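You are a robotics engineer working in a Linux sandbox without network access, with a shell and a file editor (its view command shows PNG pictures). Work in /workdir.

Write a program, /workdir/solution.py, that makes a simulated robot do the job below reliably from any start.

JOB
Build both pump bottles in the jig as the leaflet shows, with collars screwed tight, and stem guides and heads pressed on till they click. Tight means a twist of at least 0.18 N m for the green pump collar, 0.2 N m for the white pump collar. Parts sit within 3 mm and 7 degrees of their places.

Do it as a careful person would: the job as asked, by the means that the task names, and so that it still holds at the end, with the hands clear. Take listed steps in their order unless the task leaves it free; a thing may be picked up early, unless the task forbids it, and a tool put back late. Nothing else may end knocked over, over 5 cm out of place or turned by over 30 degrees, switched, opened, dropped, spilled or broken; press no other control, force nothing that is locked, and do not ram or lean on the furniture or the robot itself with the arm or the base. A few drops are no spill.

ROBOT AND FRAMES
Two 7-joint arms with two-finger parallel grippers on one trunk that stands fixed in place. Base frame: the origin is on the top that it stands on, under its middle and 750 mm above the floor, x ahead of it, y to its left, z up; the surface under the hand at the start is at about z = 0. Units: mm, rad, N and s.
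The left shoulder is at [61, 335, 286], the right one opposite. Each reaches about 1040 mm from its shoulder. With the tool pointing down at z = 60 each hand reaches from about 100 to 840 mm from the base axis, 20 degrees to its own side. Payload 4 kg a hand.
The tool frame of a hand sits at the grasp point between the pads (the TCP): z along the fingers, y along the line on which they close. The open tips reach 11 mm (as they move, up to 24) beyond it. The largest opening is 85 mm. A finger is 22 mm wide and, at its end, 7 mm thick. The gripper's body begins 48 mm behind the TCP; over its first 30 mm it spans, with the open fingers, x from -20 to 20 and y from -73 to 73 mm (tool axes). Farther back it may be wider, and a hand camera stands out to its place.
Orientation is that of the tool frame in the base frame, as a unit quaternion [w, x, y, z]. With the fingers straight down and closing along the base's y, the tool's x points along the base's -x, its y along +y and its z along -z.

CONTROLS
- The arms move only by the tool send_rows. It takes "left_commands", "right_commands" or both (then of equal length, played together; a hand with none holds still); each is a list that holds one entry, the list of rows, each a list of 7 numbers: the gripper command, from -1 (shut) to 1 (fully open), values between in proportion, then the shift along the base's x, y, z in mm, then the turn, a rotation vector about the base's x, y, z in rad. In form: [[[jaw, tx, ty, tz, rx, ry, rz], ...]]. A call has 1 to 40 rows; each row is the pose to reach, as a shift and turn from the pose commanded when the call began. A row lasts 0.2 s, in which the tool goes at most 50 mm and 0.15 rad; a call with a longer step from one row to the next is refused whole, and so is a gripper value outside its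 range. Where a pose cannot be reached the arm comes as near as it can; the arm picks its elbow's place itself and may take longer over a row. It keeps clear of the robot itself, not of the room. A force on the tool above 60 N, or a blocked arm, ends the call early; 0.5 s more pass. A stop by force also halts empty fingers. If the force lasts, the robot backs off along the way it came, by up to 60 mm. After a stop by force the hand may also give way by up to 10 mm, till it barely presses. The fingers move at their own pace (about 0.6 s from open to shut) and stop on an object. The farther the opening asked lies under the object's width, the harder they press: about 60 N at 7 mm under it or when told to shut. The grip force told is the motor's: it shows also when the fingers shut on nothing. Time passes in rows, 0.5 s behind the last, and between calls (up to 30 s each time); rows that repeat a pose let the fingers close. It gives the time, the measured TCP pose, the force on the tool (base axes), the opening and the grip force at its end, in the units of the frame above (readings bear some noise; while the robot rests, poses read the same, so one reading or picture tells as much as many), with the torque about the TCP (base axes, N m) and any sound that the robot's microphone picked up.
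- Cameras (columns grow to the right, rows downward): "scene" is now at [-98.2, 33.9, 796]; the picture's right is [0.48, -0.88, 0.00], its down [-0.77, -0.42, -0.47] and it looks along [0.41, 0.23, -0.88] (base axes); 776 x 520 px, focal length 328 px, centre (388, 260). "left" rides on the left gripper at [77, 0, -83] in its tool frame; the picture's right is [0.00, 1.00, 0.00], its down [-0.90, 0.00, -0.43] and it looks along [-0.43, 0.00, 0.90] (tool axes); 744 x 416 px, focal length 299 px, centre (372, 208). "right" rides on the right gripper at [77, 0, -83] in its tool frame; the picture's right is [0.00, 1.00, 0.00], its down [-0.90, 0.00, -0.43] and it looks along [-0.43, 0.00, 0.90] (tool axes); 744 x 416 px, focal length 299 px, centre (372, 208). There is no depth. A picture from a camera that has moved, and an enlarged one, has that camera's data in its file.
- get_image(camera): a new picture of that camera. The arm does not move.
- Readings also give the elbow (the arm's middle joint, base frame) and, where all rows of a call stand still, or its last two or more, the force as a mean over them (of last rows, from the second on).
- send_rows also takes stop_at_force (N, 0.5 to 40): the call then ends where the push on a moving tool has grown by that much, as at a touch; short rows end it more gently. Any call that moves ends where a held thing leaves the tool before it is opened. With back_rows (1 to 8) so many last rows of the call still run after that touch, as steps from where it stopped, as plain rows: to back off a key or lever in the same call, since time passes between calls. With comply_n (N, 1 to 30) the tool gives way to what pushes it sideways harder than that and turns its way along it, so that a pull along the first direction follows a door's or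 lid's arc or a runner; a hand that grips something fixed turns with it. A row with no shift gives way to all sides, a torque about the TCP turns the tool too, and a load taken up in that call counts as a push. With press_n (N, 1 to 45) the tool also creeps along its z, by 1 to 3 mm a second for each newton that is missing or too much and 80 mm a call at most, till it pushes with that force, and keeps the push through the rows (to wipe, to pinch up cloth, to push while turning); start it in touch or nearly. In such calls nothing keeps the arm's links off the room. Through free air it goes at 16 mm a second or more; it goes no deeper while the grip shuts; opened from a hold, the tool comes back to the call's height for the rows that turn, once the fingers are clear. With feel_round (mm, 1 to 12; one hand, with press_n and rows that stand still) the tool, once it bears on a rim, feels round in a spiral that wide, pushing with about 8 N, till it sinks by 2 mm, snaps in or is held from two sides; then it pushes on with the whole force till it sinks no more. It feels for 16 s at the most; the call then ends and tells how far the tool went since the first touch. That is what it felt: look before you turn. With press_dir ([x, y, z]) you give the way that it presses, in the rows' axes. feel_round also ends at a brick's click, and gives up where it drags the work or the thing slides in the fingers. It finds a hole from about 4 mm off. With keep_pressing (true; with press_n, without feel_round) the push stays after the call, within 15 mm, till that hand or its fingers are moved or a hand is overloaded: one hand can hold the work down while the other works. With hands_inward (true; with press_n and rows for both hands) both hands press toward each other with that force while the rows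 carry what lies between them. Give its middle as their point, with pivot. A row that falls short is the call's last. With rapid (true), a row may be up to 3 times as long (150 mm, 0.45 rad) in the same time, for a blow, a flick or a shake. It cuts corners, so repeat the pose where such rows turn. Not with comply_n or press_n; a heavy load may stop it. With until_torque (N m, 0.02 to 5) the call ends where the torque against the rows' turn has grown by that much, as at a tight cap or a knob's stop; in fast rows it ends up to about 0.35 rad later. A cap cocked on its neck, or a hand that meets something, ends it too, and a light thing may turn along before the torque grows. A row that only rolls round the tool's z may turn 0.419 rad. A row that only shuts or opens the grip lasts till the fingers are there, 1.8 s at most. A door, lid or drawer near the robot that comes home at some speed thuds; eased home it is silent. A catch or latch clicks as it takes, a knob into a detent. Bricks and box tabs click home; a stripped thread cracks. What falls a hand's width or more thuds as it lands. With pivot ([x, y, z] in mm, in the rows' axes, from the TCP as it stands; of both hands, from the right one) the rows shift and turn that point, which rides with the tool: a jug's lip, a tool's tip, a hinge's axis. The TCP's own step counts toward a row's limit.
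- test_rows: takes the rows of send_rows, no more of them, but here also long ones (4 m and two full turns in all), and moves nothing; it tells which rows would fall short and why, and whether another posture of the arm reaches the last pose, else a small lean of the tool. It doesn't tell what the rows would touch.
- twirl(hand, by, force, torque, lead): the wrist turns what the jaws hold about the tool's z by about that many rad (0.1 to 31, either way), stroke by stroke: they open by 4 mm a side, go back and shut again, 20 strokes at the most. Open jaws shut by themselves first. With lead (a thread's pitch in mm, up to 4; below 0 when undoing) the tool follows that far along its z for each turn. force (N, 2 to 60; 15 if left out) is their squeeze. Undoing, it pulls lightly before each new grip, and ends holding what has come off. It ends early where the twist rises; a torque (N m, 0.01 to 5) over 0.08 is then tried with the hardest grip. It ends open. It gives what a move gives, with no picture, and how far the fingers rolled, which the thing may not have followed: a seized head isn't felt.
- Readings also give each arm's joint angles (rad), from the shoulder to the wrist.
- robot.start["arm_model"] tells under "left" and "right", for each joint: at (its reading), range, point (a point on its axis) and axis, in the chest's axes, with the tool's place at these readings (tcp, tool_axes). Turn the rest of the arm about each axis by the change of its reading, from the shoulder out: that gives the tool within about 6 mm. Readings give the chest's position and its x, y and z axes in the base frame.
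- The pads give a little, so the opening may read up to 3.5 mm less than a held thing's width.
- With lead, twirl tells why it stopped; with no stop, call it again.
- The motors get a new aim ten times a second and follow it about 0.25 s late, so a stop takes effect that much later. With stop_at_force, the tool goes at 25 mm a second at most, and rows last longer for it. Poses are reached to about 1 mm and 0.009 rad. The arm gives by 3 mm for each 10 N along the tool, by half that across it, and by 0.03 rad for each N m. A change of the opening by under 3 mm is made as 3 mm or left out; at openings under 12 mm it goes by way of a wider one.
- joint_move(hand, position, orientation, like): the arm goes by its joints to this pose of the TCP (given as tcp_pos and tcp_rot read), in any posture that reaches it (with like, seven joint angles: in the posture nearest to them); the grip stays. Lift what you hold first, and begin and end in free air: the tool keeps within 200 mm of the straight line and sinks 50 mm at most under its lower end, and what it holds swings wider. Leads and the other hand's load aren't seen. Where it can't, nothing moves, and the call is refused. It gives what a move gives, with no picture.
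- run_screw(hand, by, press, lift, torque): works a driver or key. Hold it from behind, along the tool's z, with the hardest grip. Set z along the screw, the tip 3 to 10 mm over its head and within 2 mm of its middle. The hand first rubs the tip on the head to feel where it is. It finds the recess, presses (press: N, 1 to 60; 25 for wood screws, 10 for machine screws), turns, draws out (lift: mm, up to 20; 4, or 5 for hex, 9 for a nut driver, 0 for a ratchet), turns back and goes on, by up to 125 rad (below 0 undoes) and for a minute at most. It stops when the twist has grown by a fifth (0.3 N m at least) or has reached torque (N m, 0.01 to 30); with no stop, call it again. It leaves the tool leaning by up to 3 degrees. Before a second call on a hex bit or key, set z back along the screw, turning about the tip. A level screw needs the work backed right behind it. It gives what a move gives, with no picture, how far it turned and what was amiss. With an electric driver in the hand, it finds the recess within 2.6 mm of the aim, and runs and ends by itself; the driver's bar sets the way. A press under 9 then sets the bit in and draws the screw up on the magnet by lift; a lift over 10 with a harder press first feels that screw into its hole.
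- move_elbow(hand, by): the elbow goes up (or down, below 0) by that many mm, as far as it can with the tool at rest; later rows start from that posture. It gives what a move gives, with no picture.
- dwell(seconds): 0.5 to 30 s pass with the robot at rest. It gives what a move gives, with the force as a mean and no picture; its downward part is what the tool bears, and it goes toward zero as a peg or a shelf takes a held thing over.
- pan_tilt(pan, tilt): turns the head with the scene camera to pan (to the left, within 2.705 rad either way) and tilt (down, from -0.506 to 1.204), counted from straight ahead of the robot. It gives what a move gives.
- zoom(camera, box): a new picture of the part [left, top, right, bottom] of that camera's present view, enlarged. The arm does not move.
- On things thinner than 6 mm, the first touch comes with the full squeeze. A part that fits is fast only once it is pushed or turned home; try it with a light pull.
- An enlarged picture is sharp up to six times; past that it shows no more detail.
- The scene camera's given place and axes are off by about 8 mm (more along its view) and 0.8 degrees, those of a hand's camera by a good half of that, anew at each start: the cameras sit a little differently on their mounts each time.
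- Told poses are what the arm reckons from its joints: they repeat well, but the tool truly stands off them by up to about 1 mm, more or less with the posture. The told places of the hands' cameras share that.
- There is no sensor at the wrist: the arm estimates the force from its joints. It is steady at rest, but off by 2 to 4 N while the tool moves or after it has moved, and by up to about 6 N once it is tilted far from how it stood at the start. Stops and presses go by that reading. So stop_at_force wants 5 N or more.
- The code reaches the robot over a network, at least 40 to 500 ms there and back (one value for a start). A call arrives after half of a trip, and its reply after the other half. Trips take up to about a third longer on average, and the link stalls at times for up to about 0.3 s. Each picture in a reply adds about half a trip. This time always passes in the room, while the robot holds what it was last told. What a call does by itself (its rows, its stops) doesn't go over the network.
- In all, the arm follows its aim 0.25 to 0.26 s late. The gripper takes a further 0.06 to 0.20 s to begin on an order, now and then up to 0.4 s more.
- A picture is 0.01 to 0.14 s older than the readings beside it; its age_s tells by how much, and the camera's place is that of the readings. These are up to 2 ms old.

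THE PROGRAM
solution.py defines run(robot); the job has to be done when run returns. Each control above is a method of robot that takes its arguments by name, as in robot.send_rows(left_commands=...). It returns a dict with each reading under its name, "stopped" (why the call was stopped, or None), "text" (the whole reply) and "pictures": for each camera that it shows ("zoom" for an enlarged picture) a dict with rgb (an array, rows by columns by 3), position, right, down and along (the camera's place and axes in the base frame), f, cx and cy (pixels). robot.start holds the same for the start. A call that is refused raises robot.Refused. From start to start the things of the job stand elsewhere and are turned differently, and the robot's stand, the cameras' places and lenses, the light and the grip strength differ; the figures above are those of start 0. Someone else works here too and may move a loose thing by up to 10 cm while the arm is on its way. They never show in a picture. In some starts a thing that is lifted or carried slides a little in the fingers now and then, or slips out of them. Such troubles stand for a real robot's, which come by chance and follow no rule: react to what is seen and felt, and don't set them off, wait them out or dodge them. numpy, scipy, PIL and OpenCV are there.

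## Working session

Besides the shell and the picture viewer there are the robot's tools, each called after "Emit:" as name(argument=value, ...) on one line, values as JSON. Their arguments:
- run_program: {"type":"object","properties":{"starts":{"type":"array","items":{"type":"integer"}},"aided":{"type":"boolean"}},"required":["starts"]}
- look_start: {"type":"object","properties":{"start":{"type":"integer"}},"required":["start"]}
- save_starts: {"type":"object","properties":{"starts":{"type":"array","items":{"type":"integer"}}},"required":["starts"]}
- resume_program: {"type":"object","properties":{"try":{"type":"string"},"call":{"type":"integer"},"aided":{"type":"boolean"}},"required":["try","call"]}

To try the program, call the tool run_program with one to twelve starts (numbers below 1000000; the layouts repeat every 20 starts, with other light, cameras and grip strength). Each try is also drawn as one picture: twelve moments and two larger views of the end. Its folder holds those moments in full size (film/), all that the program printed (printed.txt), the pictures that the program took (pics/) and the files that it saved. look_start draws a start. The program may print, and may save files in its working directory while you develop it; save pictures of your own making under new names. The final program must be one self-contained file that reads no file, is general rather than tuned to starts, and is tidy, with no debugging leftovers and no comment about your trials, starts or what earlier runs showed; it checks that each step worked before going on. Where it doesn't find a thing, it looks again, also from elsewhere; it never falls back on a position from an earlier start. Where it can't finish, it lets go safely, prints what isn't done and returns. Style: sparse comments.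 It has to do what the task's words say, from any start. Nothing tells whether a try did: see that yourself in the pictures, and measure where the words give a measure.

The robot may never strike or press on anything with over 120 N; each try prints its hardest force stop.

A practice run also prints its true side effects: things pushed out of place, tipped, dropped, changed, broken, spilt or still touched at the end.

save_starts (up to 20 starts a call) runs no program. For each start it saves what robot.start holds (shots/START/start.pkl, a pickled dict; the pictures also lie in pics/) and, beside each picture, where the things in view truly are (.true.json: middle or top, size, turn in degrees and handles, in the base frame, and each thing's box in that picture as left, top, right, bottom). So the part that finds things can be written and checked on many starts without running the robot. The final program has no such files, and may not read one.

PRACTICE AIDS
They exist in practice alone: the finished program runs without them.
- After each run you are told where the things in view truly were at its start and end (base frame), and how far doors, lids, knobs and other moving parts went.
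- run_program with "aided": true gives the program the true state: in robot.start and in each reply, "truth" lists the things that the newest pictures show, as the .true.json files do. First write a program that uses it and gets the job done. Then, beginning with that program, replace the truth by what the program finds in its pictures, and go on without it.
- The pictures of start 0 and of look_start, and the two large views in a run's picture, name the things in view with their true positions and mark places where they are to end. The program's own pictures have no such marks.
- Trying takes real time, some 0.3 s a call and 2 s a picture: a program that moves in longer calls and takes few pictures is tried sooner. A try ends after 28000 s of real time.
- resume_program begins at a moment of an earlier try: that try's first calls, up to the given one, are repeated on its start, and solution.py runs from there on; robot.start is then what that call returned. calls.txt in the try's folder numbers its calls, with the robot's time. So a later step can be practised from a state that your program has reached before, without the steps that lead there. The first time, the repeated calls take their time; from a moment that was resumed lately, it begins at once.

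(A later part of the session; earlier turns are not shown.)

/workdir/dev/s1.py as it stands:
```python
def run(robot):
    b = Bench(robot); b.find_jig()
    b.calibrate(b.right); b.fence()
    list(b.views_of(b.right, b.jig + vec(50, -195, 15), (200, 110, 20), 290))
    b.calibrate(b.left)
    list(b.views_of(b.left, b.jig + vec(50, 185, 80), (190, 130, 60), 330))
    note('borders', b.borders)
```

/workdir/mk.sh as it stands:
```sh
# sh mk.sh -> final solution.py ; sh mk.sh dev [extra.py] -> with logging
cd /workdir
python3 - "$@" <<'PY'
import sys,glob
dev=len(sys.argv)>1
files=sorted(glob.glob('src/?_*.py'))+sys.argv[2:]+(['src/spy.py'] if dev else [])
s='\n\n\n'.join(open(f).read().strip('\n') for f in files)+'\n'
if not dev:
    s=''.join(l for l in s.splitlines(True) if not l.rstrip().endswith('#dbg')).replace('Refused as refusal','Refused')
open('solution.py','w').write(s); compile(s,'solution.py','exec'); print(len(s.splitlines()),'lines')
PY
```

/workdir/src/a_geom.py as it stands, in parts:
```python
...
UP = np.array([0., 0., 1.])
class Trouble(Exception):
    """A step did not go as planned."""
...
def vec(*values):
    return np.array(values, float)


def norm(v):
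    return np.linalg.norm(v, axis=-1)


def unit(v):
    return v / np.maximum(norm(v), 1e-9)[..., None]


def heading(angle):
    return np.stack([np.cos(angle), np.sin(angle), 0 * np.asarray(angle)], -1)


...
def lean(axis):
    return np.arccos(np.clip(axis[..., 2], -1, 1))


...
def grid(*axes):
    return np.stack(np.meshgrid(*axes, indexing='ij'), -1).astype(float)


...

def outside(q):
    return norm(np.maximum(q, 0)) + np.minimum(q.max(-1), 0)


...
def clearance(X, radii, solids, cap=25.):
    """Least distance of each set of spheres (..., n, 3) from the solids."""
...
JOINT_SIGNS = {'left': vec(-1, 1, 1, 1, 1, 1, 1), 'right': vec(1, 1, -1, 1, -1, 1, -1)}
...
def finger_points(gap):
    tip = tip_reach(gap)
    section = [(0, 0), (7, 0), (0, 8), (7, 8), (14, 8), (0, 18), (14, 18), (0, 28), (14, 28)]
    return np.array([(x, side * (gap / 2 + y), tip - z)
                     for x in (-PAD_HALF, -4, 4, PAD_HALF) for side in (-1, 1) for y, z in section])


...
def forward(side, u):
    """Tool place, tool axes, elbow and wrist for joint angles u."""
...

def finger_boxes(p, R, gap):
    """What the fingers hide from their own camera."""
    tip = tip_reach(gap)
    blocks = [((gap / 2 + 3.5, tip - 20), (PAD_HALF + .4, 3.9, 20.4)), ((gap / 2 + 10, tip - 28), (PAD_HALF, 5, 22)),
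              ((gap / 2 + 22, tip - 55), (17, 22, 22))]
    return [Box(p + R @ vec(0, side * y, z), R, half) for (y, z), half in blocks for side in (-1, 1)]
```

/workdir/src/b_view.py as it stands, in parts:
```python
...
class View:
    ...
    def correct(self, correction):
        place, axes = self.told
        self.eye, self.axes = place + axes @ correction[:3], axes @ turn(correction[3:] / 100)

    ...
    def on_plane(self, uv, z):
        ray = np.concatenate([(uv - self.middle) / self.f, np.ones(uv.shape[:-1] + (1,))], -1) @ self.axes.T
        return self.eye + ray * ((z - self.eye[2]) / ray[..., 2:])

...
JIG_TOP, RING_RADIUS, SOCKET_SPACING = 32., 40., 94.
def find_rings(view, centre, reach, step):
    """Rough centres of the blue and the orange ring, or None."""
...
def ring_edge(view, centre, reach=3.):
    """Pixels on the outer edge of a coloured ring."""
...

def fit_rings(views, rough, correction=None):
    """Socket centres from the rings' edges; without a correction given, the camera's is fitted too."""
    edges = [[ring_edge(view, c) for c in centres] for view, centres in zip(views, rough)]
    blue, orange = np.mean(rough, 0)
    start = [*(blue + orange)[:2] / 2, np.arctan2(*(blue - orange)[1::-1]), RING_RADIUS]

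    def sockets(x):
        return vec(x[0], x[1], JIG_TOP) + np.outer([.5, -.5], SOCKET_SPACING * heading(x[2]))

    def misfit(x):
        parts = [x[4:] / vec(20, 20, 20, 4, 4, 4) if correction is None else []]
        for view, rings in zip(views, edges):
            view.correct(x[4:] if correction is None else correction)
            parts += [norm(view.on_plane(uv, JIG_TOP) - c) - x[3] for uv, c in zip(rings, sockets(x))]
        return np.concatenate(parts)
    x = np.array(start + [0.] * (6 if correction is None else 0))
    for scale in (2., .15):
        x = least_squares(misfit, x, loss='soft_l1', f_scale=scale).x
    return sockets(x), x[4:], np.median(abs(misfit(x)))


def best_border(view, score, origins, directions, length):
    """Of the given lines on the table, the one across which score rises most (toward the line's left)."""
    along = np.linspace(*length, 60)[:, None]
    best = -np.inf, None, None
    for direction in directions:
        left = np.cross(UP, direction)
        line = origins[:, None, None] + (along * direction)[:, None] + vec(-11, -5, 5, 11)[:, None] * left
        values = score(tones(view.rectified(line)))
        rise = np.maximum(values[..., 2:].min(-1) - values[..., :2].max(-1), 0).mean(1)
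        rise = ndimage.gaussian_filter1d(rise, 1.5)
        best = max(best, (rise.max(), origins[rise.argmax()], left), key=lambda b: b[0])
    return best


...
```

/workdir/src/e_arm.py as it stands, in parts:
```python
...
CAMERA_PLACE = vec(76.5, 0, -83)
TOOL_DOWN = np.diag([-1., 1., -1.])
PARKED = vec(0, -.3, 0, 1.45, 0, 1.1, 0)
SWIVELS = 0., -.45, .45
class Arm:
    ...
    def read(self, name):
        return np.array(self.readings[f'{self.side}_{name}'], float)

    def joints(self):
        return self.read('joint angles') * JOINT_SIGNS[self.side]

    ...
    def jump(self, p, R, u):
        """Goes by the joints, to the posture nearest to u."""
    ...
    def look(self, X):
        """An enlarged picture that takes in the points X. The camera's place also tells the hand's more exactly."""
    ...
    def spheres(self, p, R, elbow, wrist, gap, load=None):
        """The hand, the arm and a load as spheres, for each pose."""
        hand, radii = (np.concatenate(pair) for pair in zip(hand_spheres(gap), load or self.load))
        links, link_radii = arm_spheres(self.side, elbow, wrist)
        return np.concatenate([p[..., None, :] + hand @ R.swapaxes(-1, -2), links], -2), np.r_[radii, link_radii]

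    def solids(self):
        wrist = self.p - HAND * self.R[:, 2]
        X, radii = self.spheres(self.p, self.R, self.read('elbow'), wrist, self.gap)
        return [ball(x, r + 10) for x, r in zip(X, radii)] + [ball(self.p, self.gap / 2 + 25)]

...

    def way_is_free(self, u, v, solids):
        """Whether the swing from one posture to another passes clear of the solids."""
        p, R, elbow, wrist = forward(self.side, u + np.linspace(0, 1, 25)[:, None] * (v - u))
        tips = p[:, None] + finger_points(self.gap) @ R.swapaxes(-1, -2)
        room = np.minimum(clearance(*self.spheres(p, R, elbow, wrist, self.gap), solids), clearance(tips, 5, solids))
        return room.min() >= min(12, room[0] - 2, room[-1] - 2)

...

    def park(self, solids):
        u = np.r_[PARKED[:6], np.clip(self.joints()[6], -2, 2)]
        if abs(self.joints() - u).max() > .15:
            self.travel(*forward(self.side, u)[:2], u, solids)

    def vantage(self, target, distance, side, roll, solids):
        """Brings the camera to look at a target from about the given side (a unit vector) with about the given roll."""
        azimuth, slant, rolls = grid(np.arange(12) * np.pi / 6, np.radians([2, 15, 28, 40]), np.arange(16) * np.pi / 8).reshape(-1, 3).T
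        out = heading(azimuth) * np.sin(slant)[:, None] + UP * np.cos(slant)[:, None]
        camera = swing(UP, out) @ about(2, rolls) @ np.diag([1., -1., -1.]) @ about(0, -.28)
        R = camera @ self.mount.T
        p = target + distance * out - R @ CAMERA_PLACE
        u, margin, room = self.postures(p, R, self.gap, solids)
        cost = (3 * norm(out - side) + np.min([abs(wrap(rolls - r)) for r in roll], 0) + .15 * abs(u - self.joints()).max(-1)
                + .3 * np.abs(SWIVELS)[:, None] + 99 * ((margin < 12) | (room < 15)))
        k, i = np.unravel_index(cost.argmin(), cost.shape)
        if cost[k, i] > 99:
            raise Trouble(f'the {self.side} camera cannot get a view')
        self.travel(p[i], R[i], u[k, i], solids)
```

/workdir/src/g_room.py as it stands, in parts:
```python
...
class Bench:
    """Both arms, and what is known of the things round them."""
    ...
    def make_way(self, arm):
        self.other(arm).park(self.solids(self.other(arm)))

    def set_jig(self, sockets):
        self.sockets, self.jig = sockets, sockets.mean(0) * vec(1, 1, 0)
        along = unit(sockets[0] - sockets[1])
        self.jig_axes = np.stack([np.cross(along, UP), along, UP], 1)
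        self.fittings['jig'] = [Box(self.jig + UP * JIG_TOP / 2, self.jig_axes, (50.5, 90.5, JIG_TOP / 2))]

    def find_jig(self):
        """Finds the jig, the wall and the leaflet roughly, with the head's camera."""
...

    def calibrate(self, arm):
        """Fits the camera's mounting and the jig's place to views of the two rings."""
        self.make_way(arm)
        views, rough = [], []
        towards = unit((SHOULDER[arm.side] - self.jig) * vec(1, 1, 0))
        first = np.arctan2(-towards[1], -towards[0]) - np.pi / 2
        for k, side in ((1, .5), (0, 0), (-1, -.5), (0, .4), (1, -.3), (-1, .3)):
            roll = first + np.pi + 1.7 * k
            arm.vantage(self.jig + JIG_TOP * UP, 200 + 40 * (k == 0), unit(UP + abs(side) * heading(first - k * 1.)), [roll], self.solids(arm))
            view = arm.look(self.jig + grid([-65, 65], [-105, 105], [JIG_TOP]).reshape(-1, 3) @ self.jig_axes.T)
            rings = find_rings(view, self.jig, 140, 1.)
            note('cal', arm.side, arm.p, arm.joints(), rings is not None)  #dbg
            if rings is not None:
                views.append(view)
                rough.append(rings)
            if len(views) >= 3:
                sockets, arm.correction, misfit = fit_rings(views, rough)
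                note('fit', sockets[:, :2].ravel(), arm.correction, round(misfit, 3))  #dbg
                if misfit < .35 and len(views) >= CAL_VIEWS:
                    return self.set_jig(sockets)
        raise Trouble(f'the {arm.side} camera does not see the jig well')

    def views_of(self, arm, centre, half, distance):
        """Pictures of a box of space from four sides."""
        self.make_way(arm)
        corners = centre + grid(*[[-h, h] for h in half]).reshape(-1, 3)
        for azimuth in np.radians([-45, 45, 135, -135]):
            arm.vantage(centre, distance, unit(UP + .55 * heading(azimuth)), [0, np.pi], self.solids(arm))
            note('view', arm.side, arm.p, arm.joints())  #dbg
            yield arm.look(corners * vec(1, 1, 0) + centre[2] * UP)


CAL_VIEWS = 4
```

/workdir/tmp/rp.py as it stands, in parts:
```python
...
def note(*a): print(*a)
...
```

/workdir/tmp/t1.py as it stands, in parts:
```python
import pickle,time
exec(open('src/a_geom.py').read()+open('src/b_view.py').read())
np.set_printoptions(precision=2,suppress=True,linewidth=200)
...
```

```bash
cd /workdir; python3 - <<'EOF'
s=open('src/e_arm.py').read()
a=s.index('    def way_is_free'); b=s.index('    def park')
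s=s[:a]+'''    def room_on_way(self, stops, solids):
        """By how much the swings through these postures are roomier than they need be."""
        u = np.concatenate([a + np.linspace(0, 1, 25)[:, None] * (b - a) for a, b in zip(stops, stops[1:])])
        p, R, elbow, wrist = forward(self.side, u)
        tips = p[:, None] + finger_points(self.gap) @ R.swapaxes(-1, -2)
        room = np.minimum(clearance(*self.spheres(p, R, elbow, wrist, self.gap), solids), clearance(tips, 5, solids))
        return room.min() - min(14, room[0] - 2, room[-1] - 2)

    def travel(self, p, R, u, solids):
        """Goes by the joints to a pose, over higher ones where the direct way is not free."""
        def raised(v, share):
            return v + share * (np.r_[PARKED[:6], v[6]] - v)
        refused = []
        while len(refused) < 4:
            now = self.joints()
            ways = [[]] + [[raised((now + u) / 2, share)] for share in (.15, .3)]
            ways += [[raised(now, share), raised(u, share)] for share in (.15, .3, .6)] + [[raised((now + u) / 2, 1)]]
            room = np.full(len(ways), -np.inf)
            for k, way in enumerate(ways):
                if k not in refused and room.max() < 0:
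                    room[k] = self.room_on_way([now, *way, u], solids)
            if room.max() < -12:
                break
            try:
                for via in ways[room.argmax()]:
                    self.jump(*forward(self.side, via)[:2], via)
                return self.jump(p, R, u)
            except self.robot.Refused as refusal:
                note('refused', refusal)  #dbg
                refused.append(room.argmax())
        raise Trouble(f'no free way for the {self.side} arm')

'''+s[b:]
s=s.replace("PARKED = vec(0, -.3, 0, 1.45, 0, 1.1, 0)","PARKED = vec(0, -.42, 0, 1.35, 0, .95, 0)")
open('src/e_arm.py','w').write(s)

s=open('src/b_view.py').read()
a=s.index('def fit_rings'); b=s.index('def best_border')
s=s[:a]+'''def fit_rings(views, edges, rough, correction=None):
    """Socket centres from the rings' edges; without a correction given, the camera's is fitted too."""
    blue, orange = rough

    def sockets(x):
        return vec(x[0], x[1], JIG_TOP) + np.outer([.5, -.5], SOCKET_SPACING * heading(x[2]))

    def misfit(x):
        parts = [[4 * (x[3] - RING_RADIUS)], x[4:] / vec(5, 5, 8, 1, 1, 1) if correction is None else []]
        for view, rings in zip(views, edges):
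            view.correct(x[4:] if correction is None else correction)
            parts += [norm(view.on_plane(uv, JIG_TOP) - c) - x[3] for uv, c in zip(rings, sockets(x))]
        return np.concatenate(parts)
    x = np.r_[(blue + orange)[:2] / 2, np.arctan2(*(blue - orange)[1::-1]), RING_RADIUS, np.zeros(6 * (correction is None))]
    for scale in (2., .15):
        x = least_squares(misfit, x, loss='soft_l1', f_scale=scale).x
    return sockets(x), x[4:], np.median(abs(misfit(x)))


'''+s[b:]
open('src/b_view.py','w').write(s)

s=open('src/g_room.py').read()
a=s.index('    def calibrate'); b=s.index('    def views_of')
s=s[:a]+'''    def calibrate(self, arm):
        """Fits the camera's mounting and the jig's place to views of the two rings."""
        self.make_way(arm)
        views, edges = [], []
        roll = np.pi / 2 if arm is self.left else -np.pi / 2
        for way, shift in ((1, -115), (1, 55), (-1, 55), (-1, -115), (0, -80), (0, 30), (2, -30)):
            arm.vantage(self.jig + vec(0, shift, JIG_TOP), 235, UP, [way * roll], self.solids(arm))
            view = arm.look(self.jig + grid([-65, 65], [-105, 105], [JIG_TOP]).reshape(-1, 3) @ self.jig_axes.T)
            rough = find_rings(view, self.jig, 140, 1.)
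            note('cal', arm.side, arm.p, arm.joints(), rough is not None)  #dbg
            if rough is None:
                continue
            views.append(view)
            edges.append([ring_edge(view, centre) for centre in rough])
            if len(views) >= 4:
                sockets, correction, misfit = fit_rings(views[-4:], edges[-4:], rough)
                note('fit', sockets[:, :2].ravel(), correction, round(misfit, 3))  #dbg
                if misfit < .3:
                    arm.correction = correction
                    return self.set_jig(sockets)
        raise Trouble(f'the {arm.side} camera does not see the jig well')

'''+s[b:].replace('\n\nCAL_VIEWS = 4\n','')
open('src/g_room.py','w').write(s)
EOF
cat > tmp/sim.py <<'EOF'
"""kinematic dry run of dev/s1 on the saved starts (no pictures)"""
from tmp.rp import *
import tmp.rp as m
class Dry:
    class Refused(Exception): pass
    def __init__(s,i):
        s.start=pickle.load(open(f'shots/{i}/start.pkl','rb')); s.log=[]; s.t=0; s.n=0; s.s=dict(s.start)
    def joint_move(s,hand,position,orientation,like):
        u=vec(*like)*JOINT_SIGNS[hand]; s.t+=1+2*abs(vec(*like)-s.s[hand+'_joint angles']).max(); s.n+=1
        r={hand+'_tcp_pos':position,hand+'_tcp_rot':orientation,hand+'_joint angles':like,hand+'_elbow':forward(hand,u)[2],'stopped':None}; s.s.update(r); return r
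if __name__=='__main__':
  m.note=lambda *a:None
  for i in range(20):
    r=Dry(i); b=Bench(r); b.find_jig(); o=[]
    try:
      for arm,c,d in ((b.right,vec(50,-195,15),290),(b.left,vec(50,185,80),330)):
        b.make_way(arm); roll=np.pi/2 if arm is b.left else -np.pi/2
        for way,shift in ((1,-115),(1,55),(-1,55),(-1,-115)):
            arm.vantage(b.jig+vec(0,shift,32),235,UP,[way*roll],b.solids(arm)); C=arm.R@arm.mount; o.append('%d/%d'%(np.degrees(np.arctan2(C[1,0],C[0,0])),np.degrees(lean(-C[:,2]))))
        o.append('|')
        for az in np.radians([-45,45,135,-135]):
            arm.vantage(b.jig+c,d,unit(UP+.55*heading(az)),[0,np.pi],b.solids(arm)); e=arm.p+arm.R@CAMERA_PLACE-b.jig-c; o.append('(%d,%d)'%tuple(e[:2]))
    except Trouble as e: o.append(str(e))
    print(i,r.n,int(r.t),' '.join(o))
EOF
python3 -m tmp.sim
```

```text
0 20 76 -89/17 -93/38 89/17 90/15 | (117,-68) (117,68) (-68,117) (-68,-117) 90/17 89/14 -87/42 -90/18 | (77,-134) (134,77) no free way for the left arm
1 22 80 -90/18 -90/16 67/17 90/15 | (117,-68) (117,68) (-68,117) (-68,-117) 90/17 89/14 -134/16 -89/17 | (134,-77) (134,77) (-134,77) (-77,-134)
2 22 81 -90/18 -67/15 67/17 90/15 | (117,-68) (117,68) (-68,117) (-68,-117) 90/17 89/14 -89/29 -89/17 | (134,-77) (134,77) (-134,77) (-77,-134)
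3 23 82 -90/18 -90/29 67/17 90/15 | (117,-68) (117,68) (-68,117) (-117,-68) 90/17 89/14 -89/29 -90/17 | (77,-134) (134,77) (-134,77) (-77,-134)
4 22 79 -90/18 -90/16 67/18 90/15 | (117,-68) (117,68) (-68,117) (-68,-117) 90/17 89/14 -134/16 -89/17 | (134,-77) (134,77) (-134,77) (-77,-134)
5 19 81 -90/18 -90/16 89/17 90/15 | (117,-68) (117,68) (-68,117) (-68,-117) 90/17 90/17 -67/18 -90/16 | (77,-134) (134,77) (-42,73) (-77,-134)
6 22 81 -90/18 -67/15 67/17 90/15 | (117,-68) (117,68) (-68,117) (-68,-117) 90/17 89/14 -89/29 -89/17 | (134,-77) (134,77) (-134,77) (-77,-134)
7 24 88 -90/18 -90/21 90/18 90/15 | (117,-68) (117,68) (-68,117) (-68,-117) 90/17 89/14 -89/29 -90/18 | (77,-134) (134,77) (-134,77) (-77,-134)
8 23 82 -90/18 -90/16 67/17 90/15 | (117,-68) (117,68) (-68,117) (-68,-117) 90/17 89/14 -89/26 -89/17 | (134,-77) (134,77) (-134,77) (-77,-134)
9 23 83 -90/18 -90/17 67/17 90/15 | (117,-68) (117,68) (-68,117) (-68,-117) 90/17 89/14 -89/26 -89/17 | (134,-77) (134,77) (-134,77) (-77,-134)
10 20 64 -90/18 -90/17 90/29 90/15 | (117,-68) (117,68) (-68,117) (-117,-68) 67/14 90/17 -90/26 -89/17 | (134,-77) (134,77) (-134,77) (-77,-134)
11 22 80 -90/18 -67/15 67/17 90/15 | (117,-68) (117,68) (-68,117) (-68,-117) 90/17 89/14 -89/26 -89/17 | (134,-77) (134,77) (-134,77) (-77,-134)
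12 20 76 -89/17 -93/38 89/17 90/15 | (117,-68) (117,68) (-68,117) (-68,-117) 90/17 89/14 -87/42 -90/18 | (77,-134) (134,77) no free way for the left arm
13 22 80 -90/18 -90/16 67/17 90/15 | (117,-68) (117,68) (-68,117) (-68,-117) 90/17 89/14 -134/16 -89/17 | (134,-77) (134,77) (-134,77) (-77,-134)
14 23 85 -90/18 -90/16 90/17 90/15 | (117,-68) (117,68) (-68,117) (-68,-117) 90/17 89/14 -89/29 -89/17 | (77,-134) (134,77) (-134,77) (-77,-134)
15 22 80 -90/18 -90/17 67/17 90/15 | (117,-68) (117,68) (-68,117) (-68,-117) 90/17 89/14 -89/26 -89/17 | (134,-77) (134,77) (-134,77) (-77,-134)
16 23 82 -90/18 -90/16 67/17 90/15 | (117,-68) (117,68) (-68,117) (-68,-117) 90/17 89/14 -89/26 -89/17 | (134,-77) (134,77) (-134,77) (-77,-134)
17 22 79 -90/18 -90/16 67/17 90/15 | (117,-68) (117,68) (-68,117) (-68,-117) 90/17 89/14 -135/15 -89/17 | (134,-77) (134,77) (-134,77) (-77,-134)
18 23 83 -90/18 -90/17 67/17 90/15 | (117,-68) (117,68) (-68,117) (-68,-117) 90/17 89/14 -89/26 -89/17 | (134,-77) (134,77) (-134,77) (-77,-134)
19 22 81 -90/18 -67/15 67/17 90/15 | (117,-68) (117,68) (-68,117) (-68,-117) 90/17 89/14 -89/26 -89/17 | (134,-77) (134,77) (-134,77) (-77,-134)
```

```bash
cd /workdir; python3 - <<'EOF'
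s=open('src/e_arm.py').read()
a=s.index('    def travel'); b=s.index('    def park')
s=s[:a]+'''    def routes(self, start, end, solids):
        """The free ways between two postures, as lists of postures to pass; the direct one first."""
        def raised(u, share):
            return u + share * (np.r_[PARKED[:6], u[6]] - u)
        ways = [[]] + [[raised((start + end) / 2, share)] for share in (.15, .3)]
        ways += [[raised(start, share), raised(end, share)] for share in (.15, .3, .6)] + [[raised((start + end) / 2, 1)]]
        narrow = []
        for way in ways:
            room = self.room_on_way([start, *way, end], solids)
            if room >= 0:
                yield way
            elif room > -10:
                narrow.append((room, way))
        yield from (way for _, way in sorted(narrow, key=lambda pair: -pair[0]))

    def travel(self, p, R, u, solids):
        """Goes by the joints to a pose; returns False if there is no way."""
        for _ in range(3):
            start = self.joints()
            for way in self.routes(start, u, solids):
                try:
                    for via in way:
                        self.jump(*forward(self.side, via)[:2], via)
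                    self.jump(p, R, u)
                    return True
                except self.robot.Refused as refusal:
                    note('refused', refusal)  #dbg
                    if abs(self.joints() - start).max() > .01:
                        break
            else:
                break
        return False

'''+s[b:]
s=s.replace('''        if abs(self.joints() - u).max() > .15:
            self.travel(*forward(self.side, u)[:2], u, solids)
''','''        if abs(self.joints() - u).max() > .2 and not self.travel(*forward(self.side, u)[:2], u, solids):
            raise Trouble(f'the {self.side} arm cannot get out of the way')
''')
a=s.index("                + .3 * np.abs(SWIVELS)")
s=s[:a]+'''                + awkwardness(u) + .3 * np.abs(SWIVELS)[:, None] + 99 * ((margin < 12) | (room < 15)))
        for k, i in zip(*cheapest(cost, 30)):
            if self.travel(p[i], R[i], u[k, i], solids):
                return
        raise Trouble(f'the {self.side} camera cannot get a view')
'''
open('src/e_arm.py','w').write(s)
s=open('src/a_geom.py').read()
s=s.replace('''def outside(q):''','''def cheapest(cost, count):
    """Indices of the lowest costs; 99 and more means impossible."""
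    order = np.argsort(cost, axis=None)[:count]
    return np.unravel_index(order[cost.flat[order] < 99], cost.shape)


def outside(q):''')
s=s.replace('''def finger_boxes''','''def awkwardness(u):
    """Grows where the arm winds itself up or leans back over its shoulder."""
    return np.maximum(abs(u[..., [0, 2, 4]]) - vec(1.4, .9, 1.3), 0).sum(-1) + 2 * np.maximum(-u[..., 1], 0)


def finger_boxes''')
open('src/a_geom.py','w').write(s)
EOF
python3 -m tmp.sim | sed -n '1p;6p;8p;11p;13p'; sh mk.sh dev dev/s1.py
```

```text
0 21 75 -89/17 -93/38 89/17 90/15 | (117,-68) (117,68) (-68,117) (-65,-37) 90/17 89/21 -87/42 -90/17 | (77,-134) (134,77) (0,85) (0,-154)
5 19 78 -90/18 -90/17 89/17 90/15 | (117,-68) (117,68) (-68,117) (-117,-68) 90/17 90/17 -67/16 -90/16 | (77,-134) (134,77) (0,85) (-77,-134)
7 18 70 -90/18 -90/26 90/18 90/15 | (117,-68) (117,68) (-68,117) (-65,-37) 90/17 112/16 -90/31 -90/17 | (77,-134) (134,77) (0,85) (0,-154)
10 20 76 -90/18 -90/17 90/29 90/15 | (117,-68) (117,68) (-68,117) (-117,-68) 90/17 89/14 -89/26 -90/17 | (134,-77) (134,77) (-42,73) (-77,-134)
12 21 75 -89/17 -93/38 89/17 90/15 | (117,-68) (117,68) (-68,117) (-65,-37) 90/17 89/21 -87/42 -90/17 | (77,-134) (134,77) (0,85) (0,-154)
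659 lines
```

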